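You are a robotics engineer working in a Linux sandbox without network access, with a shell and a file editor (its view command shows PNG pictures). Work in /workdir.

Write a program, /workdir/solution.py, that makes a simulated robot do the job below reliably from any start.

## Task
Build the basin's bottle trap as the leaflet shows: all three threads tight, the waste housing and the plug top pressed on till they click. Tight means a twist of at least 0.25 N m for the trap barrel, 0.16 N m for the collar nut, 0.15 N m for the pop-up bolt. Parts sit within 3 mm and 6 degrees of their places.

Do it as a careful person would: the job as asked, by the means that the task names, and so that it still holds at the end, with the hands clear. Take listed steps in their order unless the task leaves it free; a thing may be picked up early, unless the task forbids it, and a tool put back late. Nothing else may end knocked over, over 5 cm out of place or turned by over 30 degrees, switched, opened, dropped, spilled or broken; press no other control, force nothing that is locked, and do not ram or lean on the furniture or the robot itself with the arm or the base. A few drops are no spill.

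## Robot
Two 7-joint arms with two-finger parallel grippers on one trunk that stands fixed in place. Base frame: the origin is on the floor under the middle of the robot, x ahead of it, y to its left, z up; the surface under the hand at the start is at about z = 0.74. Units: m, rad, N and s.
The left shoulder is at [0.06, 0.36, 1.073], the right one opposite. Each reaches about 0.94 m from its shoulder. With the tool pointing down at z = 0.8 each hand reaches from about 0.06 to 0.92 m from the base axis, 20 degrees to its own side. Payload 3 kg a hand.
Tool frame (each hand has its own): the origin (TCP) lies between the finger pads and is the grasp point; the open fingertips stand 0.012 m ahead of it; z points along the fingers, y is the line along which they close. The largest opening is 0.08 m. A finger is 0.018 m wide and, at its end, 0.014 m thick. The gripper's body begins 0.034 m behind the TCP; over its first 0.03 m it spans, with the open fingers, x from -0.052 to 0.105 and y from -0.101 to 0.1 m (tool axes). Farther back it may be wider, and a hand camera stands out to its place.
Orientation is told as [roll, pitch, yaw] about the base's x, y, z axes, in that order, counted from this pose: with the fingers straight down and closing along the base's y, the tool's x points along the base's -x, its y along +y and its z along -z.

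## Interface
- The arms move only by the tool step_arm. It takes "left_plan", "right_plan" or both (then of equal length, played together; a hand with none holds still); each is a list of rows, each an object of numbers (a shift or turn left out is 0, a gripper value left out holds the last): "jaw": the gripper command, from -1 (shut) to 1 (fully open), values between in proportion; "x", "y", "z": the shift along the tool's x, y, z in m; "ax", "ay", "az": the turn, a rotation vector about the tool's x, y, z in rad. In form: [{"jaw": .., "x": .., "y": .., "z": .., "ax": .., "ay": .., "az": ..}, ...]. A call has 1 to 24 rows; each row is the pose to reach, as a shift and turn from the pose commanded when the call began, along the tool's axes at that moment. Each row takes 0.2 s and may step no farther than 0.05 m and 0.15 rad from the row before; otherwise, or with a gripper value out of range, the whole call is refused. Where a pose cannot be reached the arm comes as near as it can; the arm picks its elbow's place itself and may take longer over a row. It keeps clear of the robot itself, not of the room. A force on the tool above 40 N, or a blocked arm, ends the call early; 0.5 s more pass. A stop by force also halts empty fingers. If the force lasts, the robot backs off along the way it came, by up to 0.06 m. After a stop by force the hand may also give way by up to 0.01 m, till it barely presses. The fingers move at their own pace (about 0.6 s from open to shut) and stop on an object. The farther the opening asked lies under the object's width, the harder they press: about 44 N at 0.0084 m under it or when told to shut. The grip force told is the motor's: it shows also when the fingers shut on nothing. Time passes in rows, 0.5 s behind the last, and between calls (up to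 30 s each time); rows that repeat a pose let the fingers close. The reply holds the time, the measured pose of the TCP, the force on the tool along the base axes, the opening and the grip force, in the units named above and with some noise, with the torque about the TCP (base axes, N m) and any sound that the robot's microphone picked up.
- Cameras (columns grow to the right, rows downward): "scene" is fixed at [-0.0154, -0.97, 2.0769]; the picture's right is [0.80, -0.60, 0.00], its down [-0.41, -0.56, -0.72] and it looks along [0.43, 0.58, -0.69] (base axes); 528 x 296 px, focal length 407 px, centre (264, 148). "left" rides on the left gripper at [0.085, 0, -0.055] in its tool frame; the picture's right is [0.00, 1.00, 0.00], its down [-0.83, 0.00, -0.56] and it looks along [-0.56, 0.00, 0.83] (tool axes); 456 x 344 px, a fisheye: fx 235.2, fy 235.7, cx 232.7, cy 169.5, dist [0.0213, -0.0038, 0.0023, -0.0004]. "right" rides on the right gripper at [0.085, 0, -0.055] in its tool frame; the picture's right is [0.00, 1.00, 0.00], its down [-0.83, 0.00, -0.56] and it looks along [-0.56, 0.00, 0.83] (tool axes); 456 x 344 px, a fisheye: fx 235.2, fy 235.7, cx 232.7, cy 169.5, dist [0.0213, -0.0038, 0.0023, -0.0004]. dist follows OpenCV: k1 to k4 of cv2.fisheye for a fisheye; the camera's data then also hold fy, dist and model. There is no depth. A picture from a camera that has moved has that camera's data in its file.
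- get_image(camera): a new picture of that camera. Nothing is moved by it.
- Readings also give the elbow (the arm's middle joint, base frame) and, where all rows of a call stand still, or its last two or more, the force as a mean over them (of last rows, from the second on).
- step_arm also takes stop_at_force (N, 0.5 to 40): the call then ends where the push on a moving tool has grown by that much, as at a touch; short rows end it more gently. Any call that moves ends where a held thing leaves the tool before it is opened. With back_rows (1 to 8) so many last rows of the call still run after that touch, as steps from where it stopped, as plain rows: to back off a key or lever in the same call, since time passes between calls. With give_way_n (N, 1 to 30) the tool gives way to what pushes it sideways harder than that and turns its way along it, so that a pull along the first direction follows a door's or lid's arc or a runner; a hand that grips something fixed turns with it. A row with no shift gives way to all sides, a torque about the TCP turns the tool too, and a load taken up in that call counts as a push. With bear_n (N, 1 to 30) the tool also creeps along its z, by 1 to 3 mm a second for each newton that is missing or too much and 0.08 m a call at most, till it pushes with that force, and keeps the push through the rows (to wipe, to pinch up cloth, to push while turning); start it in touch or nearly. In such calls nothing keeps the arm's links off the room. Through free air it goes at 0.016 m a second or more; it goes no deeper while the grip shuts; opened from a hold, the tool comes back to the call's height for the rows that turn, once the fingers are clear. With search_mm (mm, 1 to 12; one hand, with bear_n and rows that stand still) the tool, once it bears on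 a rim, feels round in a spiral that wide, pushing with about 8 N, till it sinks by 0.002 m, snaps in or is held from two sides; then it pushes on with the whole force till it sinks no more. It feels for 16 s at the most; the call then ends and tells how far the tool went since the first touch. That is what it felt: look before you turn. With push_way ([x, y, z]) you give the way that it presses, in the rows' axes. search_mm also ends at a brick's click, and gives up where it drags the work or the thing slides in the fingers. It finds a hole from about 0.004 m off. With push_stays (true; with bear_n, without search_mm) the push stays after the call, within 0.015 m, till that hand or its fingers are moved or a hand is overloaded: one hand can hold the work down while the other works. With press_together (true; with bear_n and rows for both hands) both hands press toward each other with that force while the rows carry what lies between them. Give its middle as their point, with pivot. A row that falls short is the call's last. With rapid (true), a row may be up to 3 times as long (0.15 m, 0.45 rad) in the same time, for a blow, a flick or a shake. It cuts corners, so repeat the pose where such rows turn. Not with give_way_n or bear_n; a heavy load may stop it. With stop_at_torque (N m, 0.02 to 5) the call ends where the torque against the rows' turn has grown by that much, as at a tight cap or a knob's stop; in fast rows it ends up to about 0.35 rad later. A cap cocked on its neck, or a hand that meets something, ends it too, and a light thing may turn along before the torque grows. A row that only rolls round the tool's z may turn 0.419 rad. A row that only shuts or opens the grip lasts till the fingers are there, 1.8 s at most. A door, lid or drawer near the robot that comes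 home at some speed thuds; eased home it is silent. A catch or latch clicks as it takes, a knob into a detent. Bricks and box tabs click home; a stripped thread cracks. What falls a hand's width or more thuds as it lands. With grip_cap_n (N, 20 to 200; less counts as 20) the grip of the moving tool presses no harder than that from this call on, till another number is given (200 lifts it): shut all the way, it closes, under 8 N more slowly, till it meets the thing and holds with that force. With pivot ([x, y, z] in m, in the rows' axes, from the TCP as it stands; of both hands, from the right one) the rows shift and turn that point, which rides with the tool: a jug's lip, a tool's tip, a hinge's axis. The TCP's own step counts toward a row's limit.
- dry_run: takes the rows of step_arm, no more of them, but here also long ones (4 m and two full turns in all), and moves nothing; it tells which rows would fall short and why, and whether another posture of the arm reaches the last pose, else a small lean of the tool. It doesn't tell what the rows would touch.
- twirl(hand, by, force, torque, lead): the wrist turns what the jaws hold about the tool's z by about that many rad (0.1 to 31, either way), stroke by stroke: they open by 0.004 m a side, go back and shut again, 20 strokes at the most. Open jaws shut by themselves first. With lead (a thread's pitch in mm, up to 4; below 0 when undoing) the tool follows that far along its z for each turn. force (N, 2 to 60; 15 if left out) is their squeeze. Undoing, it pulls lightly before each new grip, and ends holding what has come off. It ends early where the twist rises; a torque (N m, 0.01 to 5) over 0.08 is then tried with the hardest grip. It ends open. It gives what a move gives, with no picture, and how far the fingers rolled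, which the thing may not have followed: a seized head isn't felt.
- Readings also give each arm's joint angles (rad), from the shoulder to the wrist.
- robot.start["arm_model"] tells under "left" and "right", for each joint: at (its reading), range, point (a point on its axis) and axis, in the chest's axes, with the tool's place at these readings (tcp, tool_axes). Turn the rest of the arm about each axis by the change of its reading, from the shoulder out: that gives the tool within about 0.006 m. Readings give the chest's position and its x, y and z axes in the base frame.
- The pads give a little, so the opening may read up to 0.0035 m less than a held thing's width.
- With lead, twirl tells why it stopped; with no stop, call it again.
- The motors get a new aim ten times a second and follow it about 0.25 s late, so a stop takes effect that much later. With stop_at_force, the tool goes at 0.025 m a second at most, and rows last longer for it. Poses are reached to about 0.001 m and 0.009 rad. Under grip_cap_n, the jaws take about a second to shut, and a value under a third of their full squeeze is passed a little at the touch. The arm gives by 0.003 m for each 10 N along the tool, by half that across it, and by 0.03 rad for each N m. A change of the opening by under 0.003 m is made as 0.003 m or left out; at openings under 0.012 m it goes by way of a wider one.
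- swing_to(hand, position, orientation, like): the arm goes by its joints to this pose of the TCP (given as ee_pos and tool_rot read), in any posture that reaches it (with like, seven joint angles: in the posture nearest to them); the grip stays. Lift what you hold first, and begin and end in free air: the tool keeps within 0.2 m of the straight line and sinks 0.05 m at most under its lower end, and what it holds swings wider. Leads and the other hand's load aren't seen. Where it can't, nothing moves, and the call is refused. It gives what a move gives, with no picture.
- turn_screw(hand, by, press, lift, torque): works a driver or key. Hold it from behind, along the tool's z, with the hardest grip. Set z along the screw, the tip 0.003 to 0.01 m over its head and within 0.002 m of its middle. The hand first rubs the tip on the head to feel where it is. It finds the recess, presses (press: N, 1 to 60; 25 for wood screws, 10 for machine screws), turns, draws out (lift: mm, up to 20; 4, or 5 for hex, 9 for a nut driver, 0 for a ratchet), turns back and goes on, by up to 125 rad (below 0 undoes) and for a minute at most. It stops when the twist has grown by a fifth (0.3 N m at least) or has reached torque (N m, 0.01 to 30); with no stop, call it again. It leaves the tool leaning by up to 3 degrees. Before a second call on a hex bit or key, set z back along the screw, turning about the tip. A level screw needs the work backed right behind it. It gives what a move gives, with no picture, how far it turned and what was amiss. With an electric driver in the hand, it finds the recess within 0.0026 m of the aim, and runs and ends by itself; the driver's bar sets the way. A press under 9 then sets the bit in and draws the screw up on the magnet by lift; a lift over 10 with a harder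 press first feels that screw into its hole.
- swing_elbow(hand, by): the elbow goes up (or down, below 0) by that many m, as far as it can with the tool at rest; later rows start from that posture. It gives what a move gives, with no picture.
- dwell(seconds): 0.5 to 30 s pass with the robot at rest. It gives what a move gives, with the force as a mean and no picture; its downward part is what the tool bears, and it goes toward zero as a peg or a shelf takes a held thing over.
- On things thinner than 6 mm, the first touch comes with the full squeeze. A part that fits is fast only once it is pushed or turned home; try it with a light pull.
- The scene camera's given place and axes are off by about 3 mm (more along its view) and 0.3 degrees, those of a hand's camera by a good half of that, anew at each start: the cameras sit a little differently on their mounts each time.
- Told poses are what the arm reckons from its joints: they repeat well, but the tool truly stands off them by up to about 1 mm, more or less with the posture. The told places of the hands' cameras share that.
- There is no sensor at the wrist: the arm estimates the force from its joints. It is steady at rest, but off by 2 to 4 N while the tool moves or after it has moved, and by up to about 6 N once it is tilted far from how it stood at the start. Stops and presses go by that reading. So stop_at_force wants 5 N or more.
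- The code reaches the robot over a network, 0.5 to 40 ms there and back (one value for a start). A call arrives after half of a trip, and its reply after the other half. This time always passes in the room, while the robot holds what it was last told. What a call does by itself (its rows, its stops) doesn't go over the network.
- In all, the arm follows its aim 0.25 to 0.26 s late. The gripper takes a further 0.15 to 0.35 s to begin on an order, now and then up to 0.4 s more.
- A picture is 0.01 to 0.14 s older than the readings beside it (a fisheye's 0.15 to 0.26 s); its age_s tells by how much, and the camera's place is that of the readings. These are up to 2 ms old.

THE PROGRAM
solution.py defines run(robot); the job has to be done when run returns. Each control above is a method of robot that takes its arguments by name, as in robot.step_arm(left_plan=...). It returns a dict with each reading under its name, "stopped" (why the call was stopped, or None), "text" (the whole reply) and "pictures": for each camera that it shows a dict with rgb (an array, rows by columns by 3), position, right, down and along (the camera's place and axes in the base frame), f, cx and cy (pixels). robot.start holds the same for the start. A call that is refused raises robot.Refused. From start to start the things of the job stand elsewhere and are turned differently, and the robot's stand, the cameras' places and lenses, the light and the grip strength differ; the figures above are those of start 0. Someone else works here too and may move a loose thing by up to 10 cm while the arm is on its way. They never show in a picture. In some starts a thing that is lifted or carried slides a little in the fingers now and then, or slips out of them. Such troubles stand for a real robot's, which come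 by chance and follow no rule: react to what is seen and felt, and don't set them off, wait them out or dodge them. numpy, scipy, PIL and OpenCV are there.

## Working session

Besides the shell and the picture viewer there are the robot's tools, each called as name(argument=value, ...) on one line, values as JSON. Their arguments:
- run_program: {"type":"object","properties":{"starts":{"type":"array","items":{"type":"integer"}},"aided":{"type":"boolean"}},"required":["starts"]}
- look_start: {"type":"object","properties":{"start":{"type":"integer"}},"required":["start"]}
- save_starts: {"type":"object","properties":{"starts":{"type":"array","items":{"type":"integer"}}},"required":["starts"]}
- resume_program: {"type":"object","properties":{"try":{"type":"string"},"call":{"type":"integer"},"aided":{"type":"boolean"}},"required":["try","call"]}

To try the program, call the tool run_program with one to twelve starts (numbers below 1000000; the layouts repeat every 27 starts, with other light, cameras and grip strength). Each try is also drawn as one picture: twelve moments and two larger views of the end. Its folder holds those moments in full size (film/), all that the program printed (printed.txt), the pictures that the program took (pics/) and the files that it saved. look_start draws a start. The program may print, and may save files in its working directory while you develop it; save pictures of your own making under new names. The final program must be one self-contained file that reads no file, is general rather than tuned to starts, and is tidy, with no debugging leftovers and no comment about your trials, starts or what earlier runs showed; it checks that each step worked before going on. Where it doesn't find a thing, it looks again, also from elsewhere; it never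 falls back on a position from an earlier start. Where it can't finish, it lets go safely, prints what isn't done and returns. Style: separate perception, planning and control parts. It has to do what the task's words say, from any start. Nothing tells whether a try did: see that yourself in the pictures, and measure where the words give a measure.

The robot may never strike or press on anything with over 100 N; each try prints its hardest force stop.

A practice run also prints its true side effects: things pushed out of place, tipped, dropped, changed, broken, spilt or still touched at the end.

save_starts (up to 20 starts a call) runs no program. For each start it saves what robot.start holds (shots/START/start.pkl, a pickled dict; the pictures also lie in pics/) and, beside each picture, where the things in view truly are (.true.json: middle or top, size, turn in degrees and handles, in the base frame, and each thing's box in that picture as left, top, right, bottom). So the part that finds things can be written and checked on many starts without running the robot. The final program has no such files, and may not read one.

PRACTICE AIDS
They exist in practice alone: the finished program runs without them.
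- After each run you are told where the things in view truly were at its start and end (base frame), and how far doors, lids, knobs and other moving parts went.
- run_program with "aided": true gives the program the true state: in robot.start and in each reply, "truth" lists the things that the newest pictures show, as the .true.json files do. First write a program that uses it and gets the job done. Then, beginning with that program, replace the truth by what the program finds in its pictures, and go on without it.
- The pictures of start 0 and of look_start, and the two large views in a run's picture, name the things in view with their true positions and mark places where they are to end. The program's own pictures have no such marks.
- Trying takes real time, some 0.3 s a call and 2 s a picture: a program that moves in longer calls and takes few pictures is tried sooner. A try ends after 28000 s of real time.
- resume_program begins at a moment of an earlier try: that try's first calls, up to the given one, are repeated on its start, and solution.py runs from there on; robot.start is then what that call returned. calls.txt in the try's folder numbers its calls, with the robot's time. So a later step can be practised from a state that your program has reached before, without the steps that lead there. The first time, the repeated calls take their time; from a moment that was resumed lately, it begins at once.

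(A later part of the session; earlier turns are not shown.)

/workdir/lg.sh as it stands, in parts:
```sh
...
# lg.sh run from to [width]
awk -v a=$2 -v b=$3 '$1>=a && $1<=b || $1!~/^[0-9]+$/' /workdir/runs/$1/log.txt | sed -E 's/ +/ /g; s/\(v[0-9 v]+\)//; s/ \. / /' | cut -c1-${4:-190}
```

run_program(starts=[447,449,409,373], aided=true)

```text
start 447: the program ran to its end; ended at 2106 s after 1428 calls; force stops 0; side effects: none; picture: runs/066_start447/film.png
truly, at the start (base frame, m): hair sieve middle [0.691, 0.213, 0.777], turned -33.0 degrees; base seal middle [0.722, 0.105, 0.759], turned -90.0 degrees; dip tube middle [0.838, 0.041, 0.797], turned -164.0 degrees; tube washer middle [0.881, 0.222, 0.751], turned -136.0 degrees; waste gasket middle [0.722, -0.255, 0.76], turned -90.0 degrees; strainer flange middle [0.692, 0.004, 0.757], turned -118.0 degrees; trap barrel middle [0.778, 0.259, 0.772], turned 80.0 degrees; collar nut middle [0.775, -0.343, 0.758], turned 89.0 degrees; waste housing middle [0.819, -0.135, 0.769], turned 123.0 degrees; pop-up bolt middle [0.685, -0.091, 0.759], turned 30.0 degrees; plug top middle [0.858, -0.388, 0.758], turned 122.0 degrees; trap base middle [0.79, -0.03, 0.776], turned -90.0 degrees
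truly, at the end (base frame, m): base seal middle [0.791, -0.031, 0.792], turned 156.0 degrees; dip tube middle [0.791, -0.03, 0.859], turned 164.0 degrees; tube washer middle [0.776, 0.283, 0.751], turned 114.0 degrees; waste gasket middle [0.723, -0.255, 0.76], turned -90.0 degrees; strainer flange middle [0.693, 0.004, 0.757], turned -118.0 degrees; trap barrel middle [0.808, -0.036, 0.831], turned -18.0 degrees; collar nut middle [0.775, -0.343, 0.758], turned 89.0 degrees; waste housing middle [0.82, -0.135, 0.769], turned 123.0 degrees; pop-up bolt middle [0.685, -0.085, 0.759], turned 92.0 degrees; plug top middle [0.858, -0.388, 0.758], turned 122.0 degrees
[380] The barrel is tight with a twist of 0.56 N m
[482] While fitting the washer: the left arm fell short of its aim
[529] While fitting the washer: the left arm fell short of its aim
[607] While fitting the washer: the left arm fell short of its aim
[673] While fitting the washer: the left arm fell short of its aim
[723] While fitting the washer: the left arm fell short of its aim
[909] While fitting the washer: the washer does not sit right on the trap
[1059] While fitting the washer: the left arm fell short of its aim
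[1105] While fitting the washer: the left arm fell short of its aim
[1209] While fitting the washer: the left arm fell short of its aim
[1257] While fitting the washer: the left arm fell short of its aim
[1328] While fitting the washer: the left arm fell short of its aim
[1416] While fitting the washer: the left arm fell short of its aim
[1416] Stopping: gave up fitting the washer
[1428] Not done: washer, nut, housing, gasket, flange, bolt, plug

start 449: the program ran to its end; ended at 1394 s after 953 calls; force stops 0; side effects: none; picture: runs/066_start449/film.png
truly, at the start (base frame, m): hair sieve middle [0.846, 0.233, 0.777], turned 14.0 degrees; base seal middle [0.722, 0.105, 0.759], turned -90.0 degrees; dip tube middle [0.686, 0.308, 0.797], turned 119.0 degrees; tube washer middle [0.916, 0.206, 0.751], turned 164.0 degrees; waste gasket middle [0.722, -0.255, 0.76], turned -90.0 degrees; strainer flange middle [0.834, -0.268, 0.757], turned -84.0 degrees; trap barrel middle [0.764, 0.261, 0.772], turned 101.0 degrees; collar nut middle [0.685, 0.024, 0.758], turned -33.0 degrees; waste housing middle [0.871, -0.03, 0.769], turned 29.0 degrees; pop-up bolt middle [0.777, -0.41, 0.756], turned -122.0 degrees; plug top middle [0.698, -0.411, 0.755], turned 42.0 degrees; trap base middle [0.79, -0.03, 0.776], turned -90.0 degrees
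truly, at the end (base frame, m): base seal middle [0.791, -0.029, 0.792], turned -14.0 degrees; dip tube middle [0.791, -0.03, 0.859], turned 134.0 degrees; tube washer middle [0.79, -0.03, 0.87], turned 111.0 degrees; waste gasket middle [0.722, -0.255, 0.76], turned -90.0 degrees; strainer flange middle [0.834, -0.268, 0.757], turned -84.0 degrees; trap barrel middle [0.789, -0.047, 0.831], turned -97.0 degrees; collar nut middle [0.685, 0.024, 0.758], turned -33.0 degrees; waste housing middle [0.775, -0.197, 0.769], turned 30.0 degrees; pop-up bolt middle [0.778, -0.412, 0.755], turned -118.0 degrees; plug top middle [0.698, -0.411, 0.755], turned 42.0 degrees; trap base middle [0.791, -0.03, 0.776], turned 143.0 degrees; grey draining board middle [0.79, -0.03, 0.755], turned -90.0 degrees; bottle trap leaflet middle [1.084, -0.098, 0.873], turned -80.0 degrees; green draining board middle [0.99, 0.034, 0.602], turned 180.0 degrees
[133] While fitting the seal: the right arm fell short of its aim
[145] No view from there: the left hand has no free way
[204] While fitting the seal: the right arm fell short of its aim
[216] No view from there: the left hand has no free way
[332] While fitting the seal: the right arm fell short of its aim
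[446] While fitting the seal: the right arm fell short of its aim
[760] The barrel is tight with a twist of 0.45 N m
[842] While fitting the washer: the washer is not where it was
Traceback (most recent call last):
  File "solution.py", line 2909, in run
    else: job.build()
          ~~~~~~~~~^^
  File "solution.py", line 2368, in build
    self.attempt(partial(self.build_up_to, name), f"fitting the {name}")
    ~~~~~~~~~~~~^^^^^^^^^^^^^^^^^^^^^^^^^^^^^^^^^^^^^^^^^^^^^^^^^^^^^^^^
  File "solution.py", line 2384, in attempt
    return action()
  File "solution.py", line 2374, in build_up_to
    self.install(name)
    ~~~~~~~~~~~~^^^^^^
  File "solution.py", line 2940, in _i2
    if name=='nut': raise KeyError('end')
                    ^^^^^^^^^^^^^^^^^^^^^
KeyError: 'end'

start 409: the program ran to its end; ended at 2790 s after 2018 calls; force stops 0; side effects: none; picture: runs/066_start409/film.png
truly, at the start (base frame, m): hair sieve middle [0.729, 0.323, 0.777], turned -135.0 degrees; base seal middle [0.672, 0.105, 0.759], turned -90.0 degrees; dip tube middle [0.726, 0.04, 0.797], turned -122.0 degrees; tube washer middle [0.864, 0.28, 0.751], turned 57.0 degrees; waste gasket middle [0.672, -0.255, 0.76], turned -90.0 degrees; strainer flange middle [0.794, -0.293, 0.757], turned 2.0 degrees; trap barrel middle [0.758, 0.206, 0.772], turned 98.0 degrees; collar nut middle [0.725, -0.156, 0.758], turned 46.0 degrees; waste housing middle [0.802, 0.053, 0.769], turned 167.0 degrees; pop-up bolt middle [0.889, -0.323, 0.751], turned -120.0 degrees; plug top middle [0.749, -0.388, 0.758], turned -79.0 degrees; trap base middle [0.74, -0.03, 0.776], turned -90.0 degrees; grey draining board middle [0.74, -0.03, 0.755], turned -90.0 degrees
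truly, at the end (base frame, m): base seal middle [0.739, -0.03, 0.792], turned -100.0 degrees; dip tube middle [0.74, -0.03, 0.859], turned 145.0 degrees; tube washer middle [0.65, -0.181, 0.751], turned 94.0 degrees; waste gasket middle [0.672, -0.255, 0.76], turned -90.0 degrees; strainer flange middle [0.794, -0.293, 0.757], turned 2.0 degrees; trap barrel middle [0.757, -0.032, 0.831], turned -8.0 degrees; collar nut middle [0.725, -0.156, 0.758], turned 46.0 degrees; waste housing middle [0.802, 0.053, 0.769], turned 167.0 degrees; pop-up bolt middle [0.89, -0.323, 0.751], turned -120.0 degrees; plug top middle [0.749, -0.388, 0.758], turned -79.0 degrees
[354] The barrel is tight with a twist of 0.36 N m
[451] While fitting the washer: the left arm fell short of its aim
[547] While fitting the washer: the left arm fell short of its aim
[671] While fitting the washer: the washer does not sit right on the trap
[905] While fitting the washer: the washer does not sit right on the trap
[977] While fitting the washer: the right arm fell short of its aim
[989] No view from there: the left hand has no free way
[999] No view from there: the left hand has no free way
[1189] While fitting the washer: the washer does not sit right on the trap
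[1231] No view from there: stopped in row 14 (left hand): the arm was blocked (arm near the other arm); the commanded pose is now the measured one
[1233] No view from there: stopped in row 3 (left hand): the arm was blocked (arm near the other arm); the commanded pose is now the measured one
[1361] While fitting the washer: the right arm fell short of its aim
[1532] While fitting the washer: the right arm fell short of its aim
[1652] While fitting the washer: the right arm fell short of its aim
[1842] While fitting the washer: the washer does not sit right on the trap
[1929] While fitting the washer: the right arm fell short of its aim
[2000] While fitting the washer: the right arm fell short of its aim
[2000] Stopping: gave up fitting the washer
[2018] Not done: washer, nut, housing, gasket, flange, bolt, plug

start 373: the program ran to its end; ended at 958 s after 677 calls; force stops 0; side effects: none; picture: runs/066_start373/film.png
truly, at the start (base frame, m): hair sieve middle [0.811, 0.258, 0.777], turned -66.0 degrees; base seal middle [0.672, 0.205, 0.759], turned -90.0 degrees; dip tube middle [0.84, 0.4, 0.797], turned 31.0 degrees; tube washer middle [0.813, 0.023, 0.751], turned 139.0 degrees; waste gasket middle [0.672, -0.155, 0.76], turned -90.0 degrees; strainer flange middle [0.634, 0.035, 0.757], turned 124.0 degrees; trap barrel middle [0.682, 0.381, 0.772], turned -7.0 degrees; collar nut middle [0.731, -0.239, 0.758], turned 123.0 degrees; waste housing middle [0.818, -0.207, 0.769], turned -80.0 degrees; pop-up bolt middle [0.739, -0.064, 0.759], turned 151.0 degrees; plug top middle [0.824, -0.308, 0.756], turned -137.0 degrees; trap base middle [0.74, 0.07, 0.776], turned -90.0 degrees
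truly, at the end (base frame, m): base seal middle [0.74, 0.069, 0.792], turned 176.0 degrees; dip tube middle [0.74, 0.069, 0.859], turned 12.0 degrees; tube washer middle [0.74, 0.069, 0.87], turned 133.0 degrees; waste gasket middle [0.672, -0.156, 0.76], turned -90.0 degrees; strainer flange middle [0.634, 0.035, 0.757], turned 124.0 degrees; trap barrel middle [0.731, 0.055, 0.831], turned -123.0 degrees; collar nut middle [0.731, -0.24, 0.758], turned 123.0 degrees; waste housing middle [0.818, -0.208, 0.769], turned -80.0 degrees; pop-up bolt middle [0.661, -0.047, 0.759], turned -41.0 degrees; plug top middle [0.824, -0.309, 0.756], turned -136.0 degrees; trap base middle [0.74, 0.069, 0.776], turned -176.0 degrees; grey draining board middle [0.74, 0.069, 0.755], turned -90.0 degrees; bottle trap leaflet middle [1.007, -0.014, 0.873], turned -97.0 degrees; green draining board middle [0.94, 0.134, 0.602], turned 180.0 degrees
[79] While moving the bolt aside: the bolt is not where it was
[100] While moving the bolt aside: no hand has room there
[473] The barrel is tight with a twist of 0.43 N m
Traceback (most recent call last):
  File "solution.py", line 2909, in run
    else: job.build()
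          ~~~~~~~~~^^
  File "solution.py", line 2368, in build
    self.attempt(partial(self.build_up_to, name), f"fitting the {name}")
    ~~~~~~~~~~~~^^^^^^^^^^^^^^^^^^^^^^^^^^^^^^^^^^^^^^^^^^^^^^^^^^^^^^^^
  File "solution.py", line 2384, in attempt
    return action()
  File "solution.py", line 2374, in build_up_to
    self.install(name)
    ~~~~~~~~~~~~^^^^^^
  File "solution.py", line 2940, in _i2
    if name=='nut': raise KeyError('end')
                    ^^^^^^^^^^^^^^^^^^^^^
KeyError: 'end'
```

```bash
cd /workdir; for s in 447 449 409 373; do echo == $s; grep -h EXP runs/066_start$s/log.txt | sed -E 's/ +/ /g' | cut -d' ' -f2,5- | awk '{k[$2]++; if (k[$2]<=10) print}'; done; grep -B7 "fell short" runs/066_start447/log.txt | head -24 | cut -c1-200;  grep -B5 "fell short" runs/066_start449/log.txt | head -12 | cut -c1-200
```

```text
== 447
137 seal 0 0 z0.6 (0, 805) -> z0.7 (0, 806) free (0, 823)
148 seal 0 1.6 z0.6 (1, 806) -> z0.6 (1, 806) free (1, 824)
158 seal 1.6 0 z0.6 (1, 806) -> z0.8 (0, 806) free (0, 823)
169 seal 0 -1.6 z0.7 (1, 806) -> z0.7 (2, 807) free (2, 824)
179 seal -1.6 0 z1.0 (2, 806) -> z0.5 (2, 806) free (2, 824)
191 seal 0 2.6 z0.7 (1, 806) -> z0.6 (2, 806) free (2, 824)
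202 seal 2.6 0 z1.7 (1, 807) -> z1.1 (1, 807) free (1, 825)
212 seal 0 -2.6 z0.8 (2, 806) -> z0.8 (2, 807) free (2, 824)
453 washer 0 0 z-0.1 (2, 911) -> z-0.1 (1, 911) free (1, 922)
468 washer 0 1.6 z0.3 (2, 912) -> z0.6 (1, 912) free (1, 929)
579 washer 0 0 z0.3 (2, 910) -> z0.4 (3, 910) free (3, 929)
594 washer 0 1.6 z0.1 (3, 910) -> z0.3 (3, 910) free (3, 928)
659 washer 0 0 z1.0 (1, 911) -> z1.1 (1, 910) free (2, 928)
773 washer 0 0 z-0.4 (18, 913) -> z-1.3 (19, 912) free (19, 925)
790 washer 0 1.6 z2.1 (19, 915) -> z2.2 (20, 916) free (19, 933)
806 washer 1.6 0 z1.3 (20, 915) -> z-0.6 (20, 913) free (19, 927)
821 washer 0 -1.6 z-1.0 (20, 913) -> z-1.0 (19, 912) free (19, 926)
836 washer -1.6 0 z-1.7 (20, 912) -> z-1.8 (20, 912) free (19, 926)
1574 0 0 z-0.2 (2, 911) -> z-0.5 (1, 911) free (1, 921)
1586 0 1.6 z10.8 (1, 921) -> z0.3 (3, 911) free (2, 929)
1720 0 0 z24.8 (0, 934) -> z0.0 (0, 910) free (0, 923)
1732 0 1.6 z13.8 (0, 923) -> z0.2 (2, 910) free (2, 924)
1743 1.6 0 z14.0 (2, 924) -> z0.4 (2, 910) free (2, 924)
1754 0 -1.6 z13.7 (2, 924) -> z0.2 (2, 910) free (2, 924)
1765 -1.6 0 z14.3 (2, 924) -> z0.3 (3, 911) free (3, 924)
1777 0 2.6 z13.7 (3, 924) -> z1.3 (3, 912) free (3, 930)
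1789 2.6 0 z19.4 (3, 930) -> z1.3 (2, 911) free (2, 929)
2070 0 0 z0.5 (1, 912) -> z0.3 (1, 911) free (2, 924)
== 449
195 seal 0 0 z0.3 (0, 805) -> z0.2 (1, 805) free (0, 823)
279 seal 0 0 z-0.0 (0, 805) -> z-0.0 (1, 806) free (1, 819)
290 seal 0 1.6 z0.4 (1, 806) -> z-0.0 (1, 806) free (1, 819)
301 seal 1.6 0 z0.3 (1, 806) -> z0.7 (1, 806) free (1, 824)
312 seal 0 -1.6 z0.3 (1, 806) -> z0.3 (1, 806) free (1, 825)
324 seal -1.6 0 z-0.0 (1, 806) -> z0.2 (2, 806) free (2, 824)
395 seal 0 0 z0.2 (1, 806) -> z0.1 (1, 806) free (0, 819)
406 seal 0 1.6 z0.1 (1, 806) -> z0.2 (0, 806) free (0, 824)
416 seal 1.6 0 z0.2 (0, 806) -> z0.4 (0, 806) free (0, 824)
427 seal 0 -1.6 z-0.0 (2, 806) -> z0.2 (1, 807) free (1, 825)
883 washer 0 0 z25.1 (1, 933) -> z0.1 (1, 908) free (1, 922)
892 washer 0 1.6 z13.7 (1, 922) -> z0.2 (1, 909) free (1, 923)
901 washer 1.6 0 z15.0 (1, 923) -> z0.4 (1, 909) free (1, 922)
909 washer 0 -1.6 z13.9 (1, 922) -> z-0.0 (2, 909) free (2, 923)
916 washer -1.6 0 z14.1 (2, 922) -> z-0.1 (2, 909) free (2, 923)
924 washer 0 2.6 z14.1 (2, 923) -> z1.8 (1, 911) free (1, 929)
932 washer 2.6 0 z20.1 (1, 928) -> z3.3 (1, 912) free (1, 929)
941 washer 0 -2.6 z21.0 (1, 929) -> z0.8 (4, 910) free (4, 928)
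== 409
133 seal 0 0 z0.7 (1, 805) -> z0.7 (2, 806) free (2, 824)
144 seal 0 1.6 z0.9 (3, 806) -> z0.7 (3, 806) free (3, 824)
155 seal 1.6 0 z0.8 (2, 806) -> z0.7 (3, 806) free (3, 820)
168 seal 0 -1.6 z0.8 (3, 806) -> z0.8 (3, 806) free (3, 824)
179 seal -1.6 0 z0.8 (3, 806) -> z0.8 (3, 806) free (3, 824)
191 seal 0 2.6 z1.1 (4, 807) -> z1.1 (4, 807) free (4, 824)
202 seal 2.6 0 z1.9 (3, 808) -> z2.1 (3, 808) free (3, 825)
212 seal 0 -2.6 z0.8 (4, 807) -> z0.7 (5, 807) free (5, 824)
436 washer 0 0 z0.6 (0, 909) -> z0.6 (0, 909) free (0, 922)
501 washer 0 0 z0.6 (0, 908) -> z0.6 (0, 908) free (0, 926)
518 washer 0 1.6 z1.1 (5, 910) -> z1.2 (6, 911) free (6, 928)
534 washer 1.6 0 z2.7 (4, 911) -> z2.8 (3, 911) free (3, 929)
596 washer 0 0 z26.0 (1, 934) -> z0.7 (2, 909) free (1, 927)
604 washer 0 1.6 z18.5 (1, 927) -> z2.4 (3, 912) free (3, 930)
612 washer 1.6 0 z20.5 (3, 930) -> z0.7 (3, 910) free (3, 928)
620 washer 0 -1.6 z18.9 (3, 928) -> z0.4 (2, 910) free (2, 923)
628 washer -1.6 0 z13.9 (2, 923) -> z0.5 (4, 910) free (4, 928)
636 washer 0 2.6 z18.1 (4, 928) -> z2.3 (4, 912) free (3, 929)
1503 0 0 z0.8 (0, 908) -> z0.8 (1, 909) free (1, 926)
1522 0 1.6 z1.1 (1, 909) -> z1.2 (0, 909) free (1, 926)
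1541 1.6 0 z0.8 (1, 909) -> z1.1 (1, 909) free (1, 926)
1562 0 -1.6 z1.0 (1, 909) -> z1.1 (1, 909) free (1, 927)
1582 -1.6 0 z0.1 (1, 908) -> z0.7 (1, 908) free (1, 925)
1600 0 2.6 z0.4 (4, 909) -> z0.9 (3, 909) free (3, 927)
1621 2.6 0 z1.3 (2, 910) -> z1.1 (2, 909) free (2, 927)
1640 0 -2.6 z2.7 (4, 912) -> z3.1 (4, 912) free (4, 930)
1831 0 0 z0.8 (0, 908) -> z0.9 (0, 908) free (1, 926)
1850 0 1.6 z1.1 (1, 909) -> z0.9 (0, 909) free (1, 926)
1869 1.6 0 z0.7 (1, 908) -> z0.9 (0, 908) free (0, 926)
1888 0 -1.6 z1.2 (1, 909) -> z0.9 (0, 908) free (0, 921)
1989 0 0 z0.3 (0, 908) -> z0.6 (1, 908) free (1, 926)
2007 0 1.6 z0.5 (1, 908) -> z0.6 (1, 908) free (1, 921)
2028 1.6 0 z0.9 (1, 908) -> z0.8 (1, 908) free (1, 926)
2068 -1.6 0 z0.8 (6, 910) -> z0.9 (6, 910) free (6, 927)
2107 2.6 0 z1.0 (4, 909) -> z0.8 (5, 909) free (5, 923)
2245 1.6 0 z1.1 (0, 908) -> z0.9 (0, 908) free (0, 926)
2401 1.6 0 z0.9 (0, 909) -> z0.8 (0, 909) free (1, 922)
2440 -1.6 0 z1.0 (4, 910) -> z0.6 (5, 910) free (5, 923)
2478 2.6 0 z0.9 (4, 910) -> z0.7 (4, 910) free (3, 923)
== 373
204 seal 0 0 z1.4 (0, 806) -> z1.6 (0, 807) free (0, 824)
214 seal 0 1.6 z1.8 (0, 806) -> z1.4 (1, 807) free (1, 824)
225 seal 1.6 0 z1.5 (0, 806) -> z1.6 (1, 807) free (1, 825)
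237 seal 0 -1.6 z1.6 (1, 807) -> z1.5 (1, 807) free (1, 824)
248 seal -1.6 0 z1.7 (1, 807) -> z1.4 (0, 807) free (0, 824)
259 seal 0 2.6 z1.5 (0, 807) -> z1.4 (0, 807) free (0, 824)
270 seal 2.6 0 z1.6 (1, 807) -> z1.6 (1, 807) free (1, 824)
280 seal 0 -2.6 z1.6 (1, 807) -> z1.5 (1, 807) free (1, 824)
548 washer 0 0 z1.4 (1, 909) -> z1.4 (1, 909) free (1, 926)
564 washer 0 1.6 z1.4 (1, 909) -> z1.3 (1, 909) free (1, 927)
581 washer 1.6 0 z1.5 (1, 909) -> z1.5 (1, 909) free (1, 927)
596 washer 0 -1.6 z1.2 (1, 909) -> z1.3 (1, 909) free (1, 927)
612 washer -1.6 0 z1.2 (1, 908) -> z0.8 (1, 908) free (1, 926)
627 washer 0 2.6 z1.1 (2, 909) -> z1.5 (1, 909) free (1, 927)
644 washer 2.6 0 z3.6 (3, 912) -> z3.7 (2, 912) free (2, 929)
661 washer 0 -2.6 z3.1 (2, 911) -> z2.9 (2, 911) free (2, 929)
 473    800    feel left <784.5 -39.5 928.5 t159.9 x153> 0.003 -> 0.0006429 at<785.1 -39.6 928.7 t159.7 x154> F[0.7, -0.3, 0.1] 
 473    800   sink left <784.5 -39.5 928.5 t159.9 x153> 0.01 0 -> 0.0001657  
 474    802   feel left <783.4 -40.9 927.5 t159.9 x153> 0.002 -> 0.0001704 at<783.5 -40.9 927.4 t159.9 x153> F[0.6, -0.1, 0.0] 
 475    803   feel left <782.6 -41.9 924.2 t161.3 x152> 0.002 -> 0.0005711 at<782.9 -41.9 924.7 t161.5 x152> F[0.9, 0.7, 1.3] 
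 476    804   feel left <782.0 -42.8 923.2 t161.5 x150> 0.002 -> 0.000803 at<782.1 -42.0 923.0 t161.5 x151> F[2.3, 0.9, 1.0] 
 477    805   feel left <782.0 -42.8 918.2 t161.5 x150> 0.002 -> 0.004249 at<781.6 -43.5 922.4 t161.3 x150> F[0.7, 0.9, 4.9] 
 480    811  feel left <782.0 -42.8 918.2 t161.5 x150> 0.002 -> 0.004105 at<782.1 -43.3 922.3 t161.4 x150> F[-1.0, 0.2, 9.5] 
 482    813 PRINT While fitting the washer: the left arm fell short of its aim
--
 520    871    feel left <781.3 -38.7 927.7 t165.4 x137> 0.003 -> 0.0009813 at<781.7 -38.0 928.3 t165.4 x137> F[1.2, 0.4, 0.4] 
 520    871   sink left <781.3 -38.7 927.7 t165.4 x137> 0.01 0 -> 0.0006222  
 521    872   feel left <779.9 -39.8 926.7 t165.4 x137> 0.002 -> 0.001458 at<780.3 -41.2 926.7 t165.4 x137> F[1.1, 0.1, 1.2] 
 522    874   feel left <778.9 -40.6 923.3 t168.5 x136> 0.002 -> 0.0008016 at<779.6 -40.6 922.9 t168.2 x136> F[-0.2, -0.1, 0.8] 
 523    875   feel left <778.0 -41.3 922.4 t169.8 x135> 0.002 -> 0.001005 at<777.7 -40.4 922.2 t169.7 x135> F[1.5, 0.8, -0.4] 
 524    876   feel left <778.0 -41.3 917.4 t169.8 x135> 0.002 -> 0.004547 at<778.3 -41.8 921.9 t169.5 x135> F[0.9, 1.1, 6.4] 
 527    882  feel left <778.0 -41.3 917.4 t169.8 x135> 0.002 -> 0.004341 at<778.4 -42.3 921.6 t169.8 x135> F[0.1, 0.1, 9.7] 
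 529    884 PRINT While fitting the washer: the left arm fell short of its aim
--
 598    979    feel left <782.8 -38.2 927.7 t166.3 x137> 0.003 -> 0.0005347 at<782.8 -37.9 928.2 t166.1 x137> F[1.7, -1.4, -1.1] 
 598    979   sink left <782.8 -38.2 927.7 t166.3 x137> 0.01 0 -> 0.0004685  
 599    980   feel left <781.5 -39.3 926.7 t166.3 x137> 0.002 -> 0.0008988 at<782.0 -39.6 927.4 t166.4 x137> F[1.8, -0.5, 0.8] 
 600    981   feel left <780.4 -40.2 923.4 t168.8 x136> 0.002 -> 0.0004759 at<780.2 -39.8 923.3 t168.6 x136> F[0.5, -0.7, 0.0] 
 601    982   feel left <779.5 -41.0 922.4 t169.4 x135> 0.002 -> 0.0004486 at<779.5 -40.6 922.2 t169.8 x135> F[1.9, 0.3, 1.1] 
 602    984   feel left <779.5 -41.0 917.4 t169.4 x135> 0.002 -> 0.004633 at<780.0 -41.7 922.0 t169.1 x135> F[-0.4, 0.0, 6.6] 
 124    193  lower right <767.0 -43.9 816.1 t179.4 x-60> 0.002299 inf
 125    197    feel right <767.0 -43.9 821.4 t179.4 x-60> -> 0.0005755 at<767.4 -44.2 821.1 t179.3 x-60> F[2.2, 1.0, 0.4] 
 128    200    feel right <767.0 -43.9 812.1 t179.4 x-60> 0.003 -> 0.003923 at<766.8 -43.8 816.0 t179.4 x-60> F[1.2, 0.4, 5.5] 
 128    200   sink right <767.0 -43.9 816.1 t179.4 x-60> 0.005299 0.004 -> -8.381e-05  
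 131    206  feel right <767.0 -43.9 812.1 t179.4 x-60> 0.002 -> 0.004005 at<768.2 -43.6 815.9 t179.3 x-60> F[0.3, -0.1, 9.2] 
 133    208 PRINT While fitting the seal: the right arm fell short of its aim
--
 195    289  lower right <770.9 -48.8 816.0 t179.7 x-45> 0.002264 inf
 196    290    feel right <770.9 -48.8 821.3 t179.7 x-45> -> 0.0005228 at<771.0 -49.3 821.1 t179.6 x-45> F[0.2, 0.3, 2.2] 
 199    294    feel right <770.9 -48.8 812.0 t179.7 x-45> 0.003 -> 0.004101 at<771.5 -48.7 816.1 t179.7 x-45> F[-0.2, -0.8, 7.1] 
 199    294   sink right <770.9 -48.8 816.0 t179.7 x-45> 0.005264 0.004 -> 5.383e-05  
 202    300  feel right <770.9 -48.8 812.0 t179.7 x-45> 0.002 -> 0.003762 at<771.1 -48.7 815.8 t179.6 x-45> F[0.7, 0.7, 10.3] 
```

```bash
cd /workdir && grep -n "\.feel(" src/*.py; grep -n "def fit_slid" -A22 src/30_perception.py; grep -n "def fit_held" -A14 src/30_perception.py; grep -n "^def likeliest" -A12 src/30_perception.py; grep -n "^def sharpen" -A16 src/30_perception.py; grep -n "^def settle" -A14 src/30_perception.py; for r in 058_start325 058_start347 062_start385 062_start379; do grep -A8 "press_on \(seal\|washer\)" runs/$r/log.txt | grep "press \|feel\|push" | sed -E 's/ +/ /g' | cut -c1-120 | head -12; done
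```

```text
src/50_control.py:279:        if self.rig.feel(hand, tool) > 0.003:
src/50_control.py:330:        if rig.feel(hand, start) > 0.003:
src/50_control.py:333:        rig.feel(hand, tool.shifted(-below * Z), 0.003)
src/50_control.py:349:            rig.feel(hand, goal, 0.002)
src/50_control.py:373:        rig.feel(hand, tool.shifted(-0.012 * Z), 0.003)
src/60_job.py:468:        self.rig.feel(hand, low)
src/60_job.py:496:        rig.feel(hand, (target @ grasp.tool).shifted(-0.006 * Z), 0.003)
src/60_job.py:666:            rig.feel(hand, rig.pose(hand).shifted(standing[name].t - world.stood_up(name).t), 0.003, 2 * TOUCH)
329:def fit_slid(name, guess, views):
330-    """Fits a held part that may have slid and swung between the pads; views and poses are as in fit_held.
331-
332-    A ring that is held by its wall may have tipped any way.
333-    """
334-    views = [view.seen_from(views[0].tool) for view in views]
335-    if name in RINGS:
336-        swung = [guess.turned(swing, 0.01 * Z) for swing in lattice([0.1 * X, 0.1 * Y], (7, 6))]
337-        shifts, spread = lattice(0.001 * np.eye(3), (2, 1, 3)), (0.001, 0.001, 0.001, 0.04, 0.04, 0.008)
338-    else:
339-        swung = [guess.turned(angle * Y, PAD_CENTRE * Z) for angle in np.arange(-0.7, 0.71, 0.05)]
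340-        shifts = lattice([0.001 * X, 0.001 * Z], (16, 11)) + 0.008 * Z
341-        shifts, spread = shifts[np.linalg.norm(shifts, axis=1) < 0.019], (0.002, 0.0004, 0.002, 0.004, 0.05, 0.008)
342-    return settle(name, likeliest(name, swung, shifts, views)[1], views, (), spread, known=True)
343-
344-
345-def fit_on_trap(name, views, world):
346-    """Fits a part that should sit on the trap's axis, at any height that it may have there and turned any way."""
347-    step, others, seat = STEPS[name], world.others(name), world.place_for(name, STEPS[name].seat)
348-    name = "stem" if name == "sieve" else name
349-    shifts = lattice([0.001 * X, 0.001 * Y, Z], (2, 2, 0))
350-    shifts = np.concatenate([shifts + z * Z for z in np.arange(0, step.entry - step.seat + 0.003, 0.0015)])
351-    guesses = [seat] if SHAPES[name].round else spun(seat, np.arange(0, 2 * np.pi, 0.07))
322:def fit_held(name, guess, views):
323-    """Fits a held part near the guess. The first view is the holding hand's; poses are in that tool's frame."""
324-    views, across = [view.seen_from(views[0].tool) for view in views], 0.001 if name in RINGS else 0.0004
325-    score, pose = settle(name, guess, views, (), (0.0007, across, 0.0007, 10 * across, 0.03, 0.008), known=True)
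326-    return score, guess.toward(pose, 0.5)
327-
328-
329-def fit_slid(name, guess, views):
330-    """Fits a held part that may have slid and swung between the pads; views and poses are as in fit_held.
331-
332-    A ring that is held by its wall may have tipped any way.
333-    """
334-    views = [view.seen_from(views[0].tool) for view in views]
335-    if name in RINGS:
336-        swung = [guess.turned(swing, 0.01 * Z) for swing in lattice([0.1 * X, 0.1 * Y], (7, 6))]
266:def likeliest(name, poses, shifts, views, others=()):
267-    """Of all these poses with all these shifts, the one that the edges bear out best: unshifted and shifted."""
268-    scores = np.array([edge_score(name, pose, views, shifts, others=others)[0] for pose in poses])
269-    k, m = np.unravel_index(scores.argmax(), scores.shape)
270-    return poses[k], poses[k].shifted(shifts[m])
271-
272-
273-def settle(name, guess, views, others, spread=FREE, known=False):
274-    """Fits one thing from a guess. Returns how well the pictures bear the result out, and the pose.
275-
276-    The colour counts less for a thing that is known to be there, since the hand may shade it.
277-    """
278-    poses, met = fit({name: guess}, views, {name: spread}, others, (3, 2.5, 2, 1.5, 1.5))
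254:def sharpen(name, pose, views, others, shift, twist):
255-    """Tries poses round a guess, twice and finer the second time; shift and twist are the first steps."""
256-    for scale, spacing in ((1.0, 7.0), (0.4, 5.0)):
257-        turns = lattice(pose.R.T * twist * scale, (2, 2, 0) if SHAPES[name].round else (2, 1, 1))
258-        shifts = lattice(np.eye(3) * shift * scale, (3, 3, 2) if scale == 1 else (2, 2, 2))
259-        score = edge_score(name, pose, views, shifts, turns, others, spacing)
260-        score *= 1 - 0.01 * np.linalg.norm(turns, axis=1)[:, None] / twist
261-        k, m = np.unravel_index(score.argmax(), score.shape)
262-        pose = pose.turned(turns[k], pose(SHAPES[name].middle)).shifted(shifts[m])
263-    return pose
264-
265-
266-def likeliest(name, poses, shifts, views, others=()):
267-    """Of all these poses with all these shifts, the one that the edges bear out best: unshifted and shifted."""
268-    scores = np.array([edge_score(name, pose, views, shifts, others=others)[0] for pose in poses])
269-    k, m = np.unravel_index(scores.argmax(), scores.shape)
270-    return poses[k], poses[k].shifted(shifts[m])
273:def settle(name, guess, views, others, spread=FREE, known=False):
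274-    """Fits one thing from a guess. Returns how well the pictures bear the result out, and the pose.
275-
276-    The colour counts less for a thing that is known to be there, since the hand may shade it.
277-    """
278-    poses, met = fit({name: guess}, views, {name: spread}, others, (3, 2.5, 2, 1.5, 1.5))
279-    pose = poses[name]
280-    edges = max(edge_score(name, pose, views, others=others)[0, 0], 0)
281-    colour = max(colour_factor(colour_share(name, pose, views)[0]), 0.7 * known)
282-    if SHAPES[name].round:
283-        pose = Pose(pose.t, axes_from(pose.axis, guess.R[:, 0]))
284-    return float(np.sqrt(met[name] * edges * colour)), pose
285-
286-
287-def refit(name, guess, views, world):
 117 192 press left <739.5 -29.9 812.1 t180.0 x-30> 8 False
 121 199 feel left <739.5 -29.9 800.1 t180.0 x-30> 0.003 -> 0.006624 at<739.7 -29.7 806.7 t179.8 x-30> F[-1.4, 2.8, 0.0]
 122 200 push left 0.0025 -> None z0.8066 F[-1.2, 3.2, 4.0] 
 123 201 push left 0.0025 -> None z0.8066 F[-2.6, 4.3, 7.5] 
 124 202 push left -0.007 -> None z0.8086 F[-0.9, 2.7, -1.0] 
 135 202 press left <739.3 18.2 813.9 t180.0 x105> 8 False
 139 208 feel left <739.3 18.2 801.9 t180.0 x105> 0.003 -> 0.01698 at<741.2 18.5 818.8 t179.8 x105> F[0.0, -0.7, 1.5] 
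 140 209 push left 0.0025 -> None z0.8162 F[0.7, 1.7, 2.9] 
 141 210 push left 0.0025 -> None z0.8161 F[-1.8, 1.6, 5.3] 
 142 211 push left 0.0025 -> None z0.8160 F[-0.2, 1.4, 8.0] 
 143 212 push left -0.0095 -> None z0.8201 F[-0.2, -1.1, 0.1] 
 153 224 press left <739.9 18.7 814.0 t180.0 x15> 12 False
 159 233 feel left <739.9 18.7 802.0 t180.0 x15> 0.003 -> 0.005437 at<739.9 18.7 807.4 t179.8 x15> F[2.1, 0.2, 1.5] 
 160 234 push left 0.0025 -> None z0.8073 F[0.8, 0.8, 6.0] 
 161 236 push left 0.0025 -> None z0.8073 F[-0.7, 1.7, 9.5] 
 162 237 push left 0.0025 -> None z0.8072 F[0.4, 1.2, 12.2] 
 163 238 push left 0.0025 -> None z0.8072 F[-1.8, 2.5, 17.3] 
 117 179 press left <741.1 19.6 813.1 t180.0 x-120> 8 False
 121 186 feel left <741.1 19.6 801.1 t180.0 x-120> 0.003 -> 0.006278 at<741.3 19.7 807.4 t180.0 x-120> F[-0.2, 0.7, 0.6]
 122 188 push left 0.0025 -> None z0.8073 F[-1.9, 1.5, 5.8] 
 123 189 push left 0.0025 -> None z0.8072 F[-3.4, 2.3, 9.0] 
 124 190 push left -0.007 -> None z0.8091 F[0.0, 0.7, -0.6] 
 350 560 press left <740.5 -32.0 918.9 t180.0 x165> 8 False
 354 568 feel left <740.5 -32.0 906.9 t180.0 x165> 0.003 -> 0.000751 at<740.3 -32.6 907.4 t179.7 x165> F[-2.1, -1.4, 0.7
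 355 569 push left 0.0025 -> None z0.9048 F[-1.9, -0.4, -0.3] 
 356 570 push left 0.0025 -> None z0.9024 F[-0.4, -0.2, 0.8] 
 357 571 push left 0.0025 -> None z0.8997 F[-0.3, 1.4, 1.1] 
```

```bash
cd /workdir && ls && wc -l src/*.py && diff -r src tmp/src_062 | head -50
```

```text
devtail.py
dv.py
e1.py
e10.py
e11.py
e12.py
e13.py
e14.py
e15.py
e16.py
e17.py
e18.py
e19.py
e2.py
e20.py
e21.py
e22.py
e3.py
e4.py
e5.py
e6.py
e7.py
e8.py
e9.py
ed.py
err.py
extra_flip.py
extra_w.py
geo.py
kin.py
lg.sh
lib0.py
lib1.py
mk.py
pics
runs
shots
solution.py
src
start0
tmp
view.py
   257 src/10_geometry.py
   251 src/20_shapes.py
   521 src/30_perception.py
   616 src/40_planning.py
   440 src/50_control.py
   719 src/60_job.py
  2804 total
diff -r src/50_control.py tmp/src_062/50_control.py
299,303c299,300
<         """Opens the fingers and draws them back along themselves; from the side, they first rise off any ledge."""
<         rig = self.rig
<         rig.set_jaws(hand, opening)
<         if self.loads[hand] and rig.pose(hand).axis[2] > -0.7:
<             rig.move(hand, rig.pose(hand).shifted(0.004 * Z), 0.004)
---
>         """Opens the fingers and draws them back along themselves."""
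>         self.rig.set_jaws(hand, opening)
305c302
<         rig.move(hand, rig.pose(hand).backed(back), 0.012)
---
>         self.rig.move(hand, self.rig.pose(hand).backed(back), 0.012)
```

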